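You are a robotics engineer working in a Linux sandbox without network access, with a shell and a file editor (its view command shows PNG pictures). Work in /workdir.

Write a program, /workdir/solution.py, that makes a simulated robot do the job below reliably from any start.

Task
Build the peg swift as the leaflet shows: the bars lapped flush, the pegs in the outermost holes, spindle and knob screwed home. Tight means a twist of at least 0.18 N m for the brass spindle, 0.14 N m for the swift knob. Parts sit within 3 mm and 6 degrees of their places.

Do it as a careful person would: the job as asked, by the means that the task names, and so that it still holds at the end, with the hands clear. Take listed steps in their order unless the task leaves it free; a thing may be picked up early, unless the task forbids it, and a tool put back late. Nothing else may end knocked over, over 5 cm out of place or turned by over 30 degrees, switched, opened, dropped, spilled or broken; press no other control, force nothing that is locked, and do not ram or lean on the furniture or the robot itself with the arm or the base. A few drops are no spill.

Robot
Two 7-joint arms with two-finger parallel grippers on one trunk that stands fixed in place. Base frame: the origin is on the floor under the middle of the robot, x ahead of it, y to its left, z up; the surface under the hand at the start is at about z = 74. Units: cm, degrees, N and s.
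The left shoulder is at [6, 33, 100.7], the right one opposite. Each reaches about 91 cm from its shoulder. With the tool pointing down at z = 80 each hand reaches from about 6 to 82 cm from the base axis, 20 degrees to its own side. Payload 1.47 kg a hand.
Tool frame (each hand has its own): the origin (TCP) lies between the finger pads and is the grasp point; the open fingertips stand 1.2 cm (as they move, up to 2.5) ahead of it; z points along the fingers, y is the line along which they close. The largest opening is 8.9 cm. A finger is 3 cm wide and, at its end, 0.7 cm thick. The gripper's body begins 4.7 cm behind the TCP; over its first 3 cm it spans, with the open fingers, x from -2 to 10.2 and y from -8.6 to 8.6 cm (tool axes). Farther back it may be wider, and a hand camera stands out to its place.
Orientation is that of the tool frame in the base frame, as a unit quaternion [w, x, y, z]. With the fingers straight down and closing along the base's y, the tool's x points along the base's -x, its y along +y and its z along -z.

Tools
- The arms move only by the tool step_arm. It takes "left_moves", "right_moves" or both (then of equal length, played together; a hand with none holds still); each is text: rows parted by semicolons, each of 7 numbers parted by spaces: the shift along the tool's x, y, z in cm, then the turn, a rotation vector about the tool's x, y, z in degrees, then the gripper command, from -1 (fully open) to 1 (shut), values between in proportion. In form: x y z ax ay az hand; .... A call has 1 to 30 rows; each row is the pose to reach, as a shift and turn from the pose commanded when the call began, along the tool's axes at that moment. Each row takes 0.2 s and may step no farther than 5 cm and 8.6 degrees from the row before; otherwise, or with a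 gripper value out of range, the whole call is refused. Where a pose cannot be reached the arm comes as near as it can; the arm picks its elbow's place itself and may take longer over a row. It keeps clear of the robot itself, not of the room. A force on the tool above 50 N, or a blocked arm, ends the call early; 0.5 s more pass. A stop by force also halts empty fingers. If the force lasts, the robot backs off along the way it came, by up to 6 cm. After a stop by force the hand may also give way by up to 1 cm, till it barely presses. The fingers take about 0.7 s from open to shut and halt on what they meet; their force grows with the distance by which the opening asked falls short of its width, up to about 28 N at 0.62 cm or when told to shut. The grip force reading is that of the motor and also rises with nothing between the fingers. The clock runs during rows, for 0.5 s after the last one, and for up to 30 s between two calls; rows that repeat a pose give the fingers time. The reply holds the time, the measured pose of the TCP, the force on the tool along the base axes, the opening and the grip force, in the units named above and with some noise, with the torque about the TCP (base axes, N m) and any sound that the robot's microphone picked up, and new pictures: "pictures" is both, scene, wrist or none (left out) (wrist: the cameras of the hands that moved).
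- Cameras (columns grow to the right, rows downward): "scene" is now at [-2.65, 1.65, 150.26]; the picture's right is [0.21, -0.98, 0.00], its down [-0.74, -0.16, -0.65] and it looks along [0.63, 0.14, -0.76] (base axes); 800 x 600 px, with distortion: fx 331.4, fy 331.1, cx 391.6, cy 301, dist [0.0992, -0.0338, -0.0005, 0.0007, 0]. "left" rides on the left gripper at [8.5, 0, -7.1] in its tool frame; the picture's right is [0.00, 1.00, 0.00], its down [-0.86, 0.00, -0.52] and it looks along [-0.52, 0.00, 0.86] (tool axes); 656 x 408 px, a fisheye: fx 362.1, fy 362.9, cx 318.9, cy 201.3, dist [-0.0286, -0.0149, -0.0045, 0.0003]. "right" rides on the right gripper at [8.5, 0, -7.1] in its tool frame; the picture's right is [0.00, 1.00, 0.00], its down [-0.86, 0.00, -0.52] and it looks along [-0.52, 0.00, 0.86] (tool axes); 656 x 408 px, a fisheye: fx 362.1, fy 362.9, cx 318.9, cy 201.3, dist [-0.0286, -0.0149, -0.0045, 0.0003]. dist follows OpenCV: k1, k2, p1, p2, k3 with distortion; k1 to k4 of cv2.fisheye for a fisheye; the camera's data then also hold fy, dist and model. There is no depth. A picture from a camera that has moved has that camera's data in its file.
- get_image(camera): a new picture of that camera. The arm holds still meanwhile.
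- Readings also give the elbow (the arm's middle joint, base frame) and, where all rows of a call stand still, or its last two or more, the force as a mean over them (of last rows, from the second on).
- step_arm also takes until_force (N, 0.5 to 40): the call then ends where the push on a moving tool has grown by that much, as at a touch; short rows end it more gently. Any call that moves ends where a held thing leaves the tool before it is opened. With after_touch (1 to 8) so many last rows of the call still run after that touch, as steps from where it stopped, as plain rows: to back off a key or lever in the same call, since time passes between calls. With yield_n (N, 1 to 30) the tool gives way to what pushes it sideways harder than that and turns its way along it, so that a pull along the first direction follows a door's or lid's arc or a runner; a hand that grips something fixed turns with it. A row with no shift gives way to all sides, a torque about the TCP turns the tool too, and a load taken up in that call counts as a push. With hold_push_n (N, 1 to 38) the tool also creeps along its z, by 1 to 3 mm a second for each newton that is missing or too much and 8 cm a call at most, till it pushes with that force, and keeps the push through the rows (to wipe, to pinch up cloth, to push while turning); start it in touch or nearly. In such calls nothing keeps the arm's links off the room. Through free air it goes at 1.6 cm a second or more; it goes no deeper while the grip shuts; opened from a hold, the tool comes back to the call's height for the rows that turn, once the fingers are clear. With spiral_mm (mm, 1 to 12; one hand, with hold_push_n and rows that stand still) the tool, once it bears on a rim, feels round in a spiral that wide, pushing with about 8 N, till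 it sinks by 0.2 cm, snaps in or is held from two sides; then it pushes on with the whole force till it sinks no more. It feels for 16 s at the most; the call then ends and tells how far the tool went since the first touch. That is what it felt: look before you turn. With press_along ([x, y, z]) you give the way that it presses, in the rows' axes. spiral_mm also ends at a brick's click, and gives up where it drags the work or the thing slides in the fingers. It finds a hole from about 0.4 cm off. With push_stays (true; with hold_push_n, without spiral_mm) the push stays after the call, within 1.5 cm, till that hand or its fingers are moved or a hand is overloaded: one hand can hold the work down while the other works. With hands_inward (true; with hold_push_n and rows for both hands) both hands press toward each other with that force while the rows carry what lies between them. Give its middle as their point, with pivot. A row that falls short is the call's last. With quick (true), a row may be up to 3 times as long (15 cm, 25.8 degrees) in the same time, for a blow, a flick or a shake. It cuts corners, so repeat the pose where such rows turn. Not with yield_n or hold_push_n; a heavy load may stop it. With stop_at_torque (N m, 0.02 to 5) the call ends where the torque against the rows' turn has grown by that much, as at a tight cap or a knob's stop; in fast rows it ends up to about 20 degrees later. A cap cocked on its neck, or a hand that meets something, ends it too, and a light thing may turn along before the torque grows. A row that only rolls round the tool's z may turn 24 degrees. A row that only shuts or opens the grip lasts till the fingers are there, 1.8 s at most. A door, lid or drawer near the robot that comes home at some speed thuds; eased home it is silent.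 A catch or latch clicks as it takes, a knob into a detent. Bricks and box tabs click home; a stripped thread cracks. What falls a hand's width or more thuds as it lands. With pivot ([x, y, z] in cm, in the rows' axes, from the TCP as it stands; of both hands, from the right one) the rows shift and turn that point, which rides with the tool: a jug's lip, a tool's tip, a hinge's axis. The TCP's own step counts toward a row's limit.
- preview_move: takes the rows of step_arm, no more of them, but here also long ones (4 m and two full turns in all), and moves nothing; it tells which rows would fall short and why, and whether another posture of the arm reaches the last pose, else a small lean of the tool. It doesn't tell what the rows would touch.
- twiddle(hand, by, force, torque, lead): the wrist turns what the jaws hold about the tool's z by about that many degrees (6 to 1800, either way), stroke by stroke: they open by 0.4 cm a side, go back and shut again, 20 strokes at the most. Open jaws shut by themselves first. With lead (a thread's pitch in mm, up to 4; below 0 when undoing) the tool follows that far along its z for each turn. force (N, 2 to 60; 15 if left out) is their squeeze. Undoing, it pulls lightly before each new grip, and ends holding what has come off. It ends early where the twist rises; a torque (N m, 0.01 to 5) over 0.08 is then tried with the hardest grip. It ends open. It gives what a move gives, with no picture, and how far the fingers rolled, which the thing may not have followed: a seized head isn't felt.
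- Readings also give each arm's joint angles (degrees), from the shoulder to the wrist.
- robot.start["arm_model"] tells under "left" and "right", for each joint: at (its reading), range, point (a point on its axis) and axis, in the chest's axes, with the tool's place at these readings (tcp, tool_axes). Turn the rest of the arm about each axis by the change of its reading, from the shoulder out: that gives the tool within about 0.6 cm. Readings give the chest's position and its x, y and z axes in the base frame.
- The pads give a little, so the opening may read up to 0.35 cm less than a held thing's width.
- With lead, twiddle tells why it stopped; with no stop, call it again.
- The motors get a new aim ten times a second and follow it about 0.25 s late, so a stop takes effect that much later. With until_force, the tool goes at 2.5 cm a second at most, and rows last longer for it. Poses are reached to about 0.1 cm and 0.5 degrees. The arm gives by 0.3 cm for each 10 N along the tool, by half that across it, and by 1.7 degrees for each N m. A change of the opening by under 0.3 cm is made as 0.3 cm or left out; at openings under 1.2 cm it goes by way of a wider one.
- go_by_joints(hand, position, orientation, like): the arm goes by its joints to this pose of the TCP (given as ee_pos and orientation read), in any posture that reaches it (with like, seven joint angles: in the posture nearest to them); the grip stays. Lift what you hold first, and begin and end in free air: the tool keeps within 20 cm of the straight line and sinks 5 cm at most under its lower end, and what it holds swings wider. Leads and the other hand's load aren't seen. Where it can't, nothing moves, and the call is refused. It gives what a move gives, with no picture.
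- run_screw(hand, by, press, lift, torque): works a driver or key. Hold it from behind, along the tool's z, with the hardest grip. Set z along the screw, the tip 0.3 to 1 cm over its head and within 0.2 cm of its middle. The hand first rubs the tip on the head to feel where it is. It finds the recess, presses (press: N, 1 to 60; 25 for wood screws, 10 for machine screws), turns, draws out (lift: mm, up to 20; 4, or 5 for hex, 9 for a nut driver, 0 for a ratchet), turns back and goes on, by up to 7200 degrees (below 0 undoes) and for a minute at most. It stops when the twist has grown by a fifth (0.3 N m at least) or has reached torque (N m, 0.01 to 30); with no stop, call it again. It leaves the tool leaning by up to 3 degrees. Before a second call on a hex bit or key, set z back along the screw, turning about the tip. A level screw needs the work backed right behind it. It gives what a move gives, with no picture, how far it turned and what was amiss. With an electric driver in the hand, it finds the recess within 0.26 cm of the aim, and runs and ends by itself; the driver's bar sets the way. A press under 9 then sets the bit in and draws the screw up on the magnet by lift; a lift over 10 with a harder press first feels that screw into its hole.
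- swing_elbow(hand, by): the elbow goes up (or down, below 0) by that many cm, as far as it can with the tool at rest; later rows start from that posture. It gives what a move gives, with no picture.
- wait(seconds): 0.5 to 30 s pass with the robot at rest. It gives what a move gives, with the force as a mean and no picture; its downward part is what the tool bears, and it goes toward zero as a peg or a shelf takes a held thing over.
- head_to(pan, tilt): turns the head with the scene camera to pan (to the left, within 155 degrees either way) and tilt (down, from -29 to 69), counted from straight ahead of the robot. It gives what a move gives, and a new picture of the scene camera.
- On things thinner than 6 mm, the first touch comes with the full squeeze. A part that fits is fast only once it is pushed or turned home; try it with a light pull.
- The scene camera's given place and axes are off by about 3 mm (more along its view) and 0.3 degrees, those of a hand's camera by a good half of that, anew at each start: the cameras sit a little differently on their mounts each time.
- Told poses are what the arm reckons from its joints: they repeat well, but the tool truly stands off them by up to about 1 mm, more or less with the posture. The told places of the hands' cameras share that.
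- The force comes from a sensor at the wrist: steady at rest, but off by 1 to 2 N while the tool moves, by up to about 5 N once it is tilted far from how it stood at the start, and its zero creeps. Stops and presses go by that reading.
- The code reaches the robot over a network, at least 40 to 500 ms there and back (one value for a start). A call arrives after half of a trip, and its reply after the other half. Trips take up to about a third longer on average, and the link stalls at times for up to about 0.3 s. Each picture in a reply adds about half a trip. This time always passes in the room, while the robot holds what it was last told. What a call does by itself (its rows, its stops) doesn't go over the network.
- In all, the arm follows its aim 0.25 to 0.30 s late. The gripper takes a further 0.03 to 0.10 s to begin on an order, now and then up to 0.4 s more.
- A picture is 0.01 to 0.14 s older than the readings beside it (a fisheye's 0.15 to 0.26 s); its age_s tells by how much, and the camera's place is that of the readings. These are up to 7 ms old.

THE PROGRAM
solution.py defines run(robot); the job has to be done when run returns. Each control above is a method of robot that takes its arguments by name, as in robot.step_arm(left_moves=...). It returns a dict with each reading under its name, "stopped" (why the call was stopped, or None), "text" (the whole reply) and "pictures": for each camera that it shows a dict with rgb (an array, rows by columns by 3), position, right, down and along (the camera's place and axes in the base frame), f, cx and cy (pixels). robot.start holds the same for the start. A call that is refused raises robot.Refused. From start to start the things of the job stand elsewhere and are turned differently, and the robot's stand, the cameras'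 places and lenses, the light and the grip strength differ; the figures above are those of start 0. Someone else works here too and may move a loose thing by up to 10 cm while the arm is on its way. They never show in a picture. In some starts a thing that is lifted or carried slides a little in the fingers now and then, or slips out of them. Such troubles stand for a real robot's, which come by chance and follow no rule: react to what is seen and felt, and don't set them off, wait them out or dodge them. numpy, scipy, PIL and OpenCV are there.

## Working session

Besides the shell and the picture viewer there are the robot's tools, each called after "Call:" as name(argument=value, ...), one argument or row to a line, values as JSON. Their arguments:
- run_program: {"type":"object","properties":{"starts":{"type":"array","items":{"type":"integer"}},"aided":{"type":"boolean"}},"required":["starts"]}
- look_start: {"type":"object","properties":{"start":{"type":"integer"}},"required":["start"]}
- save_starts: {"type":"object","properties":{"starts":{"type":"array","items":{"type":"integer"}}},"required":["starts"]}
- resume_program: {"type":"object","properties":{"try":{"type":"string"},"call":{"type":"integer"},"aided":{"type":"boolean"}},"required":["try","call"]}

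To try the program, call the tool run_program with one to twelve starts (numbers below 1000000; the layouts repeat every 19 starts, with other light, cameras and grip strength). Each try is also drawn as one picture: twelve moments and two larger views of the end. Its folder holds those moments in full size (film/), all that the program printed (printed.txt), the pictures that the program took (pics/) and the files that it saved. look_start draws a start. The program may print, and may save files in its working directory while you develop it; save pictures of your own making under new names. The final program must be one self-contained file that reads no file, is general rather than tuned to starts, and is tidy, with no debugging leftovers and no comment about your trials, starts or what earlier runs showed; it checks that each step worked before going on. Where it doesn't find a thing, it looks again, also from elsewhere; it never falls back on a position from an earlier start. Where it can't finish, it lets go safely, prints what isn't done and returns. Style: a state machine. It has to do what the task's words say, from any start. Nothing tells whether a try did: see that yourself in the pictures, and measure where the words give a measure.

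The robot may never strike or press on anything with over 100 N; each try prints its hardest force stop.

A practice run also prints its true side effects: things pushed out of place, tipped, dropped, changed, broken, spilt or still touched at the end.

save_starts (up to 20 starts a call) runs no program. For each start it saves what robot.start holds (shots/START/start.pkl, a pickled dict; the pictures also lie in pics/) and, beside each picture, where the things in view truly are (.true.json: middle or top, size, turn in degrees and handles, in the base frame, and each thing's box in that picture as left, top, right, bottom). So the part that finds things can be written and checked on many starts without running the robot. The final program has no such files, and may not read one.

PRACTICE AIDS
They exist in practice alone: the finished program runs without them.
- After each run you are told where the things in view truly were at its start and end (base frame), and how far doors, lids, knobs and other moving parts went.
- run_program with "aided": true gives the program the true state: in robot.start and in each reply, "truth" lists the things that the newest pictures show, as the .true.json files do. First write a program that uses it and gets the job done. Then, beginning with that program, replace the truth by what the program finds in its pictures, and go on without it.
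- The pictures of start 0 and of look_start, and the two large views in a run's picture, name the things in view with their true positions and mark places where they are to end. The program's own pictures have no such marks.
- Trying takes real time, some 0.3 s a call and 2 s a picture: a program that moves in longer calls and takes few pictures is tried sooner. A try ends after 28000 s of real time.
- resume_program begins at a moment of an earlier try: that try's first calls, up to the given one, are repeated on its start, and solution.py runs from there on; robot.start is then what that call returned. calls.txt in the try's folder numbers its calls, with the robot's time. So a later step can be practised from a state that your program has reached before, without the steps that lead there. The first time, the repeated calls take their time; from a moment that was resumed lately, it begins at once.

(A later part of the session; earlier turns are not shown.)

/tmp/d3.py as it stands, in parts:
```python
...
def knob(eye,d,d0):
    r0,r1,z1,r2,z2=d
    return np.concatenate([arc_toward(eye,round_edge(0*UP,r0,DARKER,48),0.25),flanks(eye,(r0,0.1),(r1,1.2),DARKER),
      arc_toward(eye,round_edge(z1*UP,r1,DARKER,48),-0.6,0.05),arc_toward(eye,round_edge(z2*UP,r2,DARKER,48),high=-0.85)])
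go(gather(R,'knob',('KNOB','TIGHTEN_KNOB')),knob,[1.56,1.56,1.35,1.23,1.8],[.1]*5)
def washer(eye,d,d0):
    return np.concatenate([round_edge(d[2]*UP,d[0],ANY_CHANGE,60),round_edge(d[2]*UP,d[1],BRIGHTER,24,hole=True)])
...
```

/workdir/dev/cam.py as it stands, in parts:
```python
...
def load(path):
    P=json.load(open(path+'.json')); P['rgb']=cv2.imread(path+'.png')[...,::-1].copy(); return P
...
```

View /tmp/a.png

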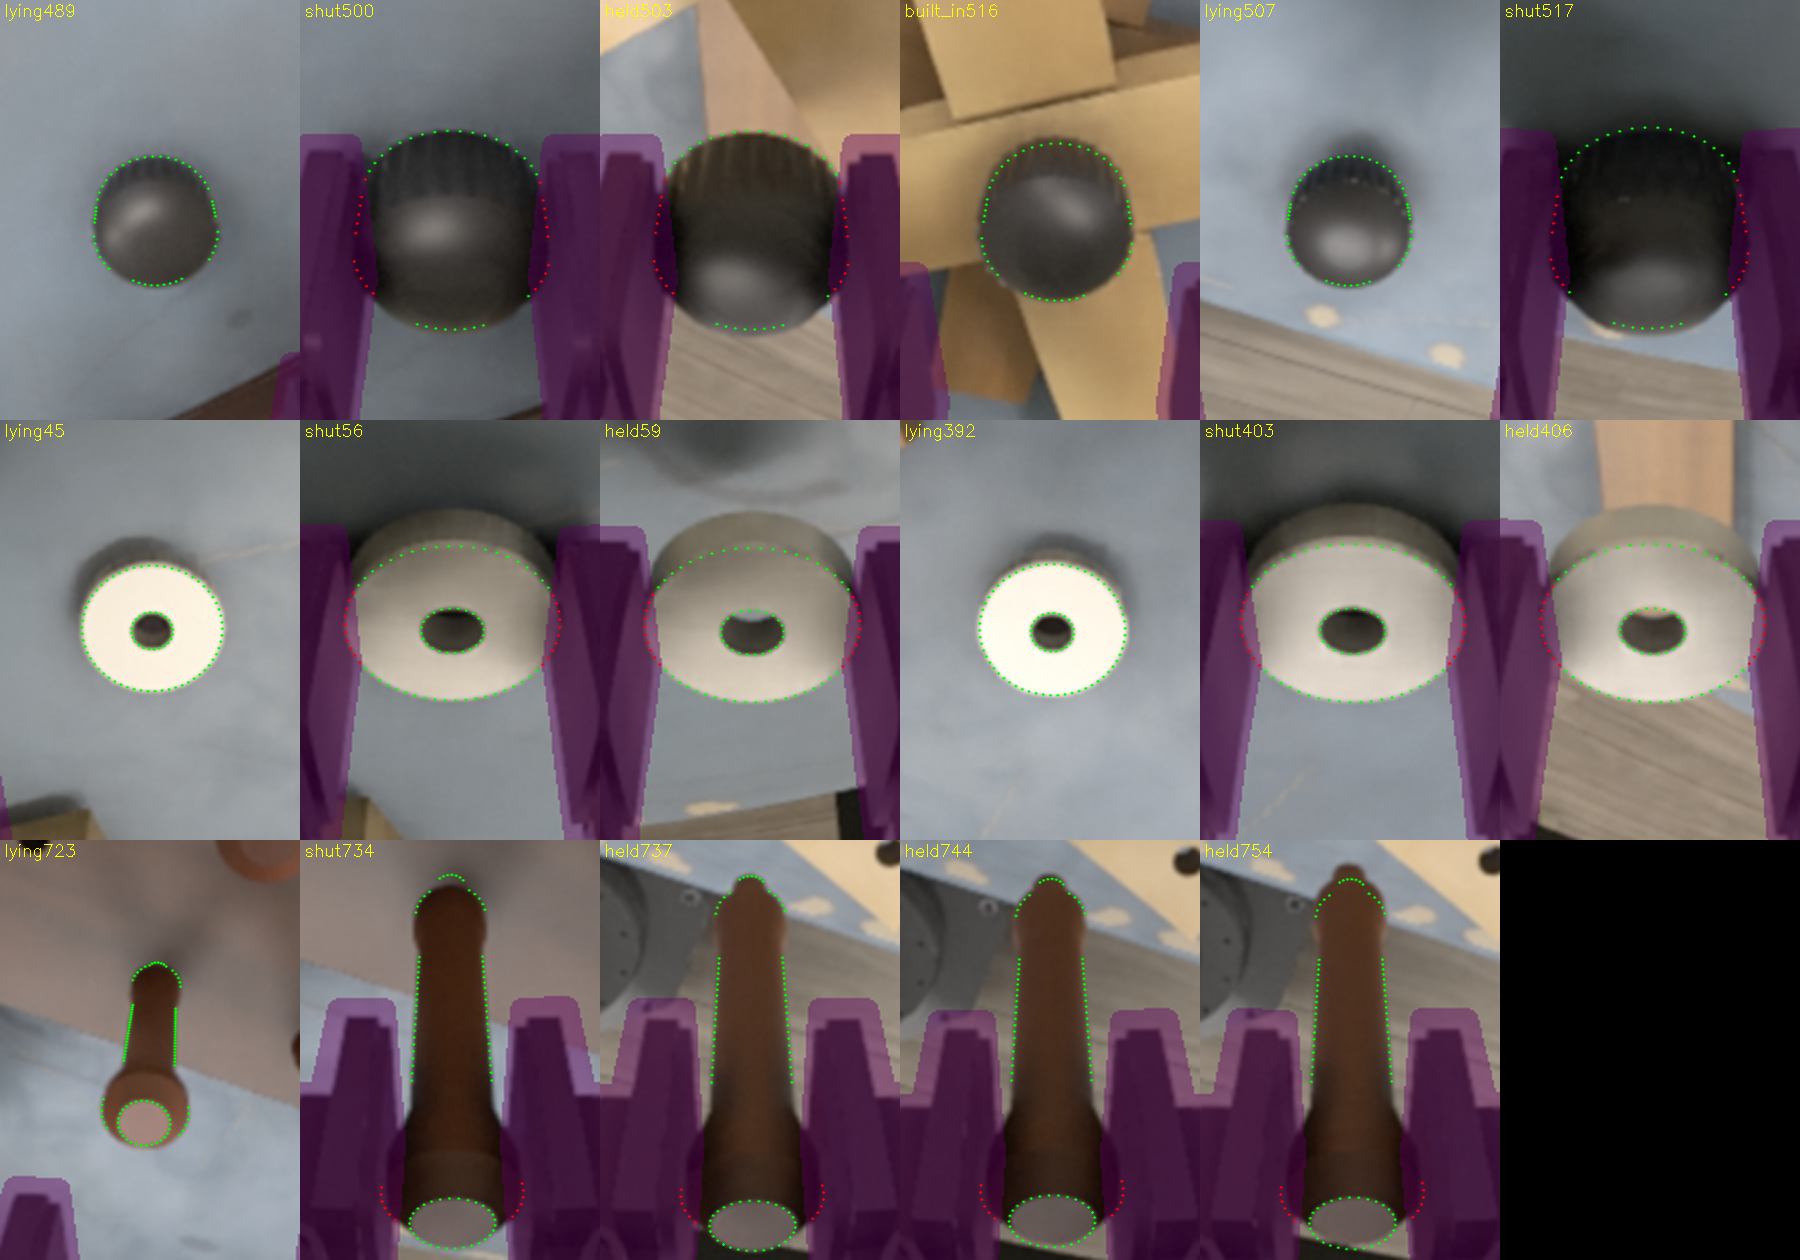

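```bash
cd /workdir && python - <<'E'
s=open('/tmp/d3.py').read()
s=s[:s.index('def washer')].replace('(r1,1.2)','(r1,1.1)')
exec(s)
E
python - <<'E'
import pickle,numpy as np
np.set_printoptions(precision=2,suppress=True,linewidth=200)
def show(r,h,a,b):
    st,log=pickle.load(open(f'/workdir/runs/{r}/log.pkl','rb')); print(r)
    for n,(name,kw,o) in enumerate(log,1):
        if a<=n<=b and ('hold_push_n' in kw or (name=='wait' and log[n][0]!='wait')): print(n,name[:4],len(kw.get(h+'_moves','').split(';')),kw.get('hold_push_n'),np.array(o[h+'_ee_pos']),np.array(o[h+'_contact_force']),np.array(o[h+'_moment']),o[h+'_grip_width'],o[h+'_joint angles'][6],(o['stopped'] or '')[:18])
show('028_start11','left',275,296)
show('028_start11','left',545,640)
show('028_start3','left',255,275)
E
awk '/== TIGHTEN_KNOB/{p=1} p' runs/028_start3/printed.txt | grep -v "fit locate_bars" | head -48 | cut -c1-170; grep "\[3[5-9].\] fit locate_bars\|\[4...\?\] fit locate_bars" runs/028_start3/printed.txt | awk 'NR%2' | cut -c1-150
```

```text
[('lying', 489), ('shut', 500), ('held', 503), ('built_in', 516), ('lying', 507), ('shut', 517), ('held', 520), ('built_in', 532), ('screw_home', 700)]
dims [1.536, 1.583, 1.322, 1.288, 1.871]
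shares [1.   1.   0.96 0.96 1.   0.67 1.   0.98 0.88]
[[-0.02 -0.03  0.   -0.14  0.03 -0.02 -0.01  0.03  0.01]
 [ 0.02 -0.01  0.02 -0.28  0.01  0.   -0.03  0.07 -0.04]
 [-0.   -0.02  0.04  0.23  0.    0.02  0.03 -0.22 -0.15]
 [ 0.    0.    0.    0.    0.   -0.    0.   -0.    0.  ]]
028_start11
275 step 30 6 [58.28  1.89 79.62] [-1.4  2.8  6.2] [-0.17  0.16  0.05] 2.92 6.3 
276 step 30 6 [58.3   1.85 79.6 ] [-0.3  0.5  0.1] [ 0.06  0.15 -0.04] 2.88 -39.8 stopped in row 13 
277 step 4 11 [58.37  1.81 79.6 ] [-5.1  3.8 11.7] [-0.01  0.2   0.24] 2.92 -41.5 
280 wait 1 None [58.39  1.8  79.6 ] [-3.5  2.7 10.3] [-0.05  0.13  0.14] 2.92 -41.7 
281 step 4 11 [58.41  1.77 79.57] [-4.4  2.4 10.9] [-0.02  0.18  0.29] 2.92 -43.8 
284 wait 1 None [58.42  1.77 79.57] [-4.5  2.8 11.1] [-0.05  0.19  0.14] 2.92 -44.0 
285 step 4 11 [58.39  1.75 79.52] [-2.2  1.   9.9] [-0.01  0.23  0.29] 2.97 -46.2 
288 wait 1 None [58.4   1.75 79.52] [-2.7  1.8 10.9] [0.04 0.27 0.15] 2.97 -46.4 
289 step 4 11 [58.4   1.73 79.49] [-2.4  1.1 11.5] [0.04 0.25 0.23] 2.97 -48.4 
292 wait 1 None [58.41  1.73 79.48] [-2.9  1.7 12. ] [0.09 0.28 0.11] 2.97 -48.6 
293 step 4 11 [58.43  1.7  79.44] [-2.4  1.1 11.7] [-0.03  0.27  0.26] 2.99 -50.5 
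296 wait 1 None [58.44  1.69 79.44] [-2.5  1.3 11.8] [-0.06  0.19  0.12] 2.99 -50.7 
028_start11
548 step 30 6 [58.87  1.54 85.3 ] [0.2 1.2 6.5] [-0.14  0.05  0.04] 3.2 19.6 
549 step 30 6 [58.75  1.52 85.25] [-1.   1.6  5.7] [-0.09  0.18  0.04] 3.2 -105.7 
550 step 11 6 [58.74  1.56 85.23] [-1.2  2.   4.2] [-0.07  0.11  0.04] 3.2 -151.5 
557 step 30 6 [58.86  1.55 85.31] [-0.1  1.3  5.2] [-0.04  0.11  0.05] 3.08 8.8 
558 step 30 6 [58.88  1.55 85.27] [0.4 0.5 6.7] [0.   0.18 0.05] 3.08 -116.4 
559 step 9 6 [58.86  1.53 85.24] [-0.1  2.5  5.1] [-0.17  0.    0.05] 3.04 -152.4 
566 step 30 6 [58.97  1.53 85.35] [-0.3  1.6  5.2] [-0.07  0.13  0.04] 3.2 7.9 
567 step 30 6 [58.88  1.54 85.27] [-2.8  3.3  6.2] [-0.07  0.14  0.04] 3.2 -117.4 
568 step 9 6 [58.89  1.57 85.25] [-1.3  1.8  4.5] [-0.1   0.13  0.04] 3.2 -152.3 
576 step 30 6 [58.95  1.56 85.34] [-2.1  2.2  5.9] [-0.04  0.2   0.05] 3.08 8.1 
577 step 30 6 [59.05  1.55 85.3 ] [-0.9  2.2  5.9] [-0.05  0.16  0.03] 3.04 -116.6 
578 step 9 6 [59.05  1.53 85.28] [0.2 1.  6.1] [-0.13  0.08  0.04] 3.04 -152.4 
589 step 30 6 [59.04  1.53 85.32] [-2.2  2.6  5.9] [-0.09  0.18  0.04] 3.2 8.3 
590 step 30 6 [59.05  1.47 85.29] [-1.   2.3  4.8] [-0.09  0.17  0.04] 3.2 -116.7 
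591 step 9 6 [59.05  1.47 85.27] [-1.6  2.5  5.9] [-0.08  0.17  0.05] 3.2 -152.2 
598 step 30 6 [59.15  1.48 85.36] [-0.2  0.8  6.7] [-0.06  0.17  0.04] 3.04 8.1 
599 step 30 6 [59.11  1.45 85.33] [0.3 0.7 0.5] [-0.1   0.07 -0.11] 3.04 -45.4 stopped in row 14 
600 step 4 11 [59.13  1.44 85.32] [-4.8  4.3 12.1] [-0.02  0.33  0.13] 3.04 -47.3 
603 wait 1 None [59.14  1.43 85.32] [-4.3  4.  12.1] [-0.02  0.33  0.1 ] 3.04 -47.3 
604 step 4 11 [59.16  1.43 85.32] [-4.4  3.3 11. ] [0.   0.3  0.16] 3.04 -49.2 
607 wait 1 None [59.15  1.42 85.31] [-3.9  3.  10.7] [0.01 0.3  0.1 ] 3.04 -49.3 
608 step 4 11 [59.16  1.41 85.31] [-4.2  3.3 10.9] [-0.04  0.26  0.18] 3.04 -51.6 
611 wait 1 None [59.18  1.4  85.31] [-3.7  2.9 10.5] [-0.03  0.24  0.12] 3.04 -51.7 
612 step 4 11 [59.16  1.39 85.3 ] [-2.2  1.9 10.7] [-0.08  0.22  0.17] 3.04 -53.8 
615 wait 1 None [59.17  1.38 85.3 ] [-2.3  2.  11.1] [-0.07  0.23  0.13] 3.04 -53.8 
616 step 4 11 [59.17  1.4  85.29] [-2.4  2.7 11. ] [-0.04  0.24  0.21] 3.04 -56.0 
619 wait 1 None [59.18  1.39 85.29] [-2.   2.4 10.9] [-0.04  0.22  0.13] 3.04 -56.2 
620 step 4 11 [59.18  1.39 85.27] [-2.   2.1 10.8] [-0.04  0.25  0.21] 3.04 -58.4 
623 wait 1 None [59.19  1.39 85.27] [-1.8  1.9 10.7] [-0.02  0.24  0.14] 3.04 -58.5 
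624 step 4 11 [59.21  1.37 85.27] [-1.4  1.3  9.6] [0.   0.23 0.23] 3.04 -60.6 
627 wait 1 None [59.21  1.37 85.27] [-1.5  1.5  9.6] [0.   0.22 0.15] 3.04 -60.8 
628 step 4 11 [59.22  1.36 85.27] [-2.6  2.2 11. ] [-0.03  0.1   0.24] 3.04 -63.2 
631 wait 1 None [59.23  1.36 85.27] [-2.3  2.2 10.9] [-0.05  0.11  0.14] 3.04 -63.3 
632 step 4 11 [59.23  1.36 85.26] [-2.1  1.9 10.9] [-0.01  0.23  0.31] 3.04 -65.1 
635 wait 1 None [59.24  1.36 85.26] [-2.   1.9 10.9] [0.02 0.23 0.18] 3.04 -65.3 
636 step 4 11 [59.26  1.36 85.2 ] [-1.4  1.5  9.3] [-0.09  0.12  0.25] 3.08 -67.6 
639 wait 1 None [59.27  1.36 85.2 ] [-1.8  1.6  9.4] [-0.1   0.13  0.15] 3.08 -67.7 
640 step 4 11 [59.24  1.33 85.12] [-2.2  1.8 10.9] [-0.03  0.23  0.27] 3.13 -69.5 
028_start3
260 step 30 6 [55.27  1.91 79.67] [-3.3  1.7  5.9] [0.1 0.  0. ] 2.91 6.1 
261 step 30 6 [55.3   1.89 79.67] [ 0.8 -0.7  0.5] [ 0.02  0.04 -0.09] 2.91 -37.1 stopped in row 12 
262 step 4 11 [55.36  1.9  79.67] [-3.9  3.  10.6] [ 0.   -0.02  0.25] 2.91 -38.4 
265 wait 1 None [55.38  1.88 79.66] [-3.9  3.5 12.8] [0.25 0.28 0.14] 2.91 -38.6 
266 step 4 11 [55.39  1.86 79.66] [-5.1  4.1 13.5] [0.04 0.13 0.35] 2.91 -40.5 
269 wait 1 None [55.41  1.84 79.65] [-2.6  2.5 11.2] [0.2  0.21 0.22] 2.91 -40.7 
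270 step 4 11 [55.46  1.86 79.64] [-4.1  2.4 11.6] [-0.05 -0.06  0.37] 2.91 -42.8 
273 wait 1 None [55.47  1.85 79.65] [-2.8  2.  11.6] [0.2  0.24 0.23] 2.91 -43.2 
== TIGHTEN_KNOB at call 535
   [536] survey t 971 cpu 67 missing []
   [542] steady moment 0.010 j7 145 z 15.33
   [604] steady moment 0.083 j7 -34 z 11.25
   [608] steady moment 0.083 j7 -37 z 11.25
   [612] steady moment 0.093 j7 -39 z 11.25
   [616] steady moment 0.103 j7 -41 z 11.25
   [620] steady moment 0.103 j7 -44 z 11.25
   [624] steady moment 0.117 j7 -46 z 11.25
   [628] steady moment 0.117 j7 -48 z 11.24
   [632] steady moment 0.133 j7 -51 z 11.24
   [636] steady moment 0.150 j7 -53 z 11.24
   [640] steady moment 0.180 j7 -55 z 11.23
   [644] steady moment 0.183 j7 -57 z 11.20
   [648] steady moment 0.167 j7 -60 z 11.18
   [652] steady moment 0.137 j7 -62 z 11.13
   [656] steady moment 0.130 j7 -64 z 11.10
   [660] steady moment 0.130 j7 -66 z 11.06
   [664] steady moment 0.123 j7 -69 z 11.02
   [669] steady moment 0.257 j7 -78 z 10.99
   [673] fit rise_of/f share 0.88 [ 0.    0.03 -0.05  0.  ] -> [56.06  1.85 82.37] -80.0
   [673] rise_of knob 0.05
Done: screwing the knob home.
== PEGS at call 676
   [677] survey t 1225 cpu 71 missing []
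   [688] feel left False tcp [60.45 11.8  83.04]
   [695] fit locate/take share 0.98 [-0.   -0.13  0.    0.  ] -> [ 60.15 -41.19  76.35] 0.0
   [699] feel right False tcp [ 60.22 -41.21  84.76]
   [704] take peg 4 right at [ 60.15 -41.19  76.35] yaw -180 open 2.04 held [0.03 0.   8.37] goal [ 49.53 -16.1   82.65]
   [707] fit in_hand/check_load share 0.82 [ 0.17 -0.02 -0.03 -0.1  -0.44 -0.  ] -> [ 51.02 -19.87  85.92] 20.0
   [713] feel right False tcp [ 49.2  -16.11  90.56] load z 8.17
   [716] fit in_hand/check_load share 0.85 [ 0.04  0.01 -0.08  0.06  1.1  -0.  ] -> [ 51.25 -19.79  86.  ] 20.0
   [721] feel right False tcp [ 49.29 -16.18  90.4 ] load z 8.09
   [724] fit in_hand/check_load share 0.84 [ 0.02  0.01 -0.03  0.12  0.23 -0.02] -> [ 51.28 -19.74  86.04] 20.2
   [732] feel right True tcp [ 49.5  -16.15  90.98] load z 8.70
   [735] steady contact_force 0.000 j7 2 z 16.94
   [743] push_peg_home L [59.83 11.84 83.8 ] [-2.95  0.83  9.14] R [-0.94 -0.24 14.84] rise 0.59
   [746] fit rise_of/f share 0.15 [ 0.   -0.02 -0.15  0.  ] -> [ 49.68 -16.14  82.98] 20.0
While setting the pegs in the outermost holes: the peg 4 does not show on the swift.
== PEGS at call 753
   [754] survey t 1334 cpu 74 missing []
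   [766] feel left False tcp [59.79 12.09 83.02]
   [773] fit locate/take share 0.10 [ 0.19 -0.12  0.   -0.  ] -> [ 62.61 -41.62  76.35] -0.0
While setting the pegs in the outermost holes: the peg 3 is not where it was.
== PEGS at call 780
   [781] survey t 1374 cpu 77 missing []
   [795] feel left False tcp [59.72 12.06 83.04]
   [803] fit locate/take share 0.11 [0.21 0.1  0.   0.  ] -> [ 62.63 -41.68  76.35] 0.0
   [355] fit locate_bars/locate_swift share 0.92 [ 0.05  0.01 -0.02  0.55] -> [55.5   1.87 80.23] 70.5
   [366] fit locate_bars/locate_swift share 0.94 [ 0.06 -0.01 -0.05 -0.47] -> [55.56  1.86 80.2 ] 70.1
   [375] fit locate_bars/locate_swift share 0.93 [ 0.05  0.04 -0.04 -0.55] -> [55.6   1.9  80.21] 69.5
   [384] fit locate_bars/locate_swift share 0.96 [-0.03 -0.03 -0.04 -1.12] -> [55.58  1.87 80.21] 68.4
   [393] fit locate_bars/locate_swift share 0.94 [ 0.01  0.02 -0.04 -0.  ] -> [55.58  1.88 80.21] 68.4
   [403] fit locate_bars/locate_swift share 0.94 [-0.06  0.04 -0.04  1.86] -> [55.53  1.93 80.21] 70.3
   [414] fit locate_bars/locate_swift share 0.94 [-0.    0.   -0.04  0.03] -> [55.52  1.93 80.21] 70.3
   [422] fit locate_bars/locate_swift share 0.95 [ 0.01 -0.01 -0.04 -0.02] -> [55.53  1.92 80.21] 70.3
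   [432] fit locate_bars/locate_swift share 0.22 [ 0.08 -0.04 -0.02  2.29] -> [55.62  1.88 80.23] 72.6
   [439] fit locate_bars/locate_swift share 0.95 [-0.    0.   -0.05 -0.25] -> [55.55  1.92 80.2 ] 73.9
   [479] fit locate_bars/locate_swift share 0.94 [-0.07  0.06 -0.05  0.71] -> [55.48  1.98 80.2 ] 74.6
   [489] fit locate_bars/locate_swift share 0.92 [-0.02  0.02 -0.05  0.12] -> [55.46  2.   80.2 ] 74.7
```

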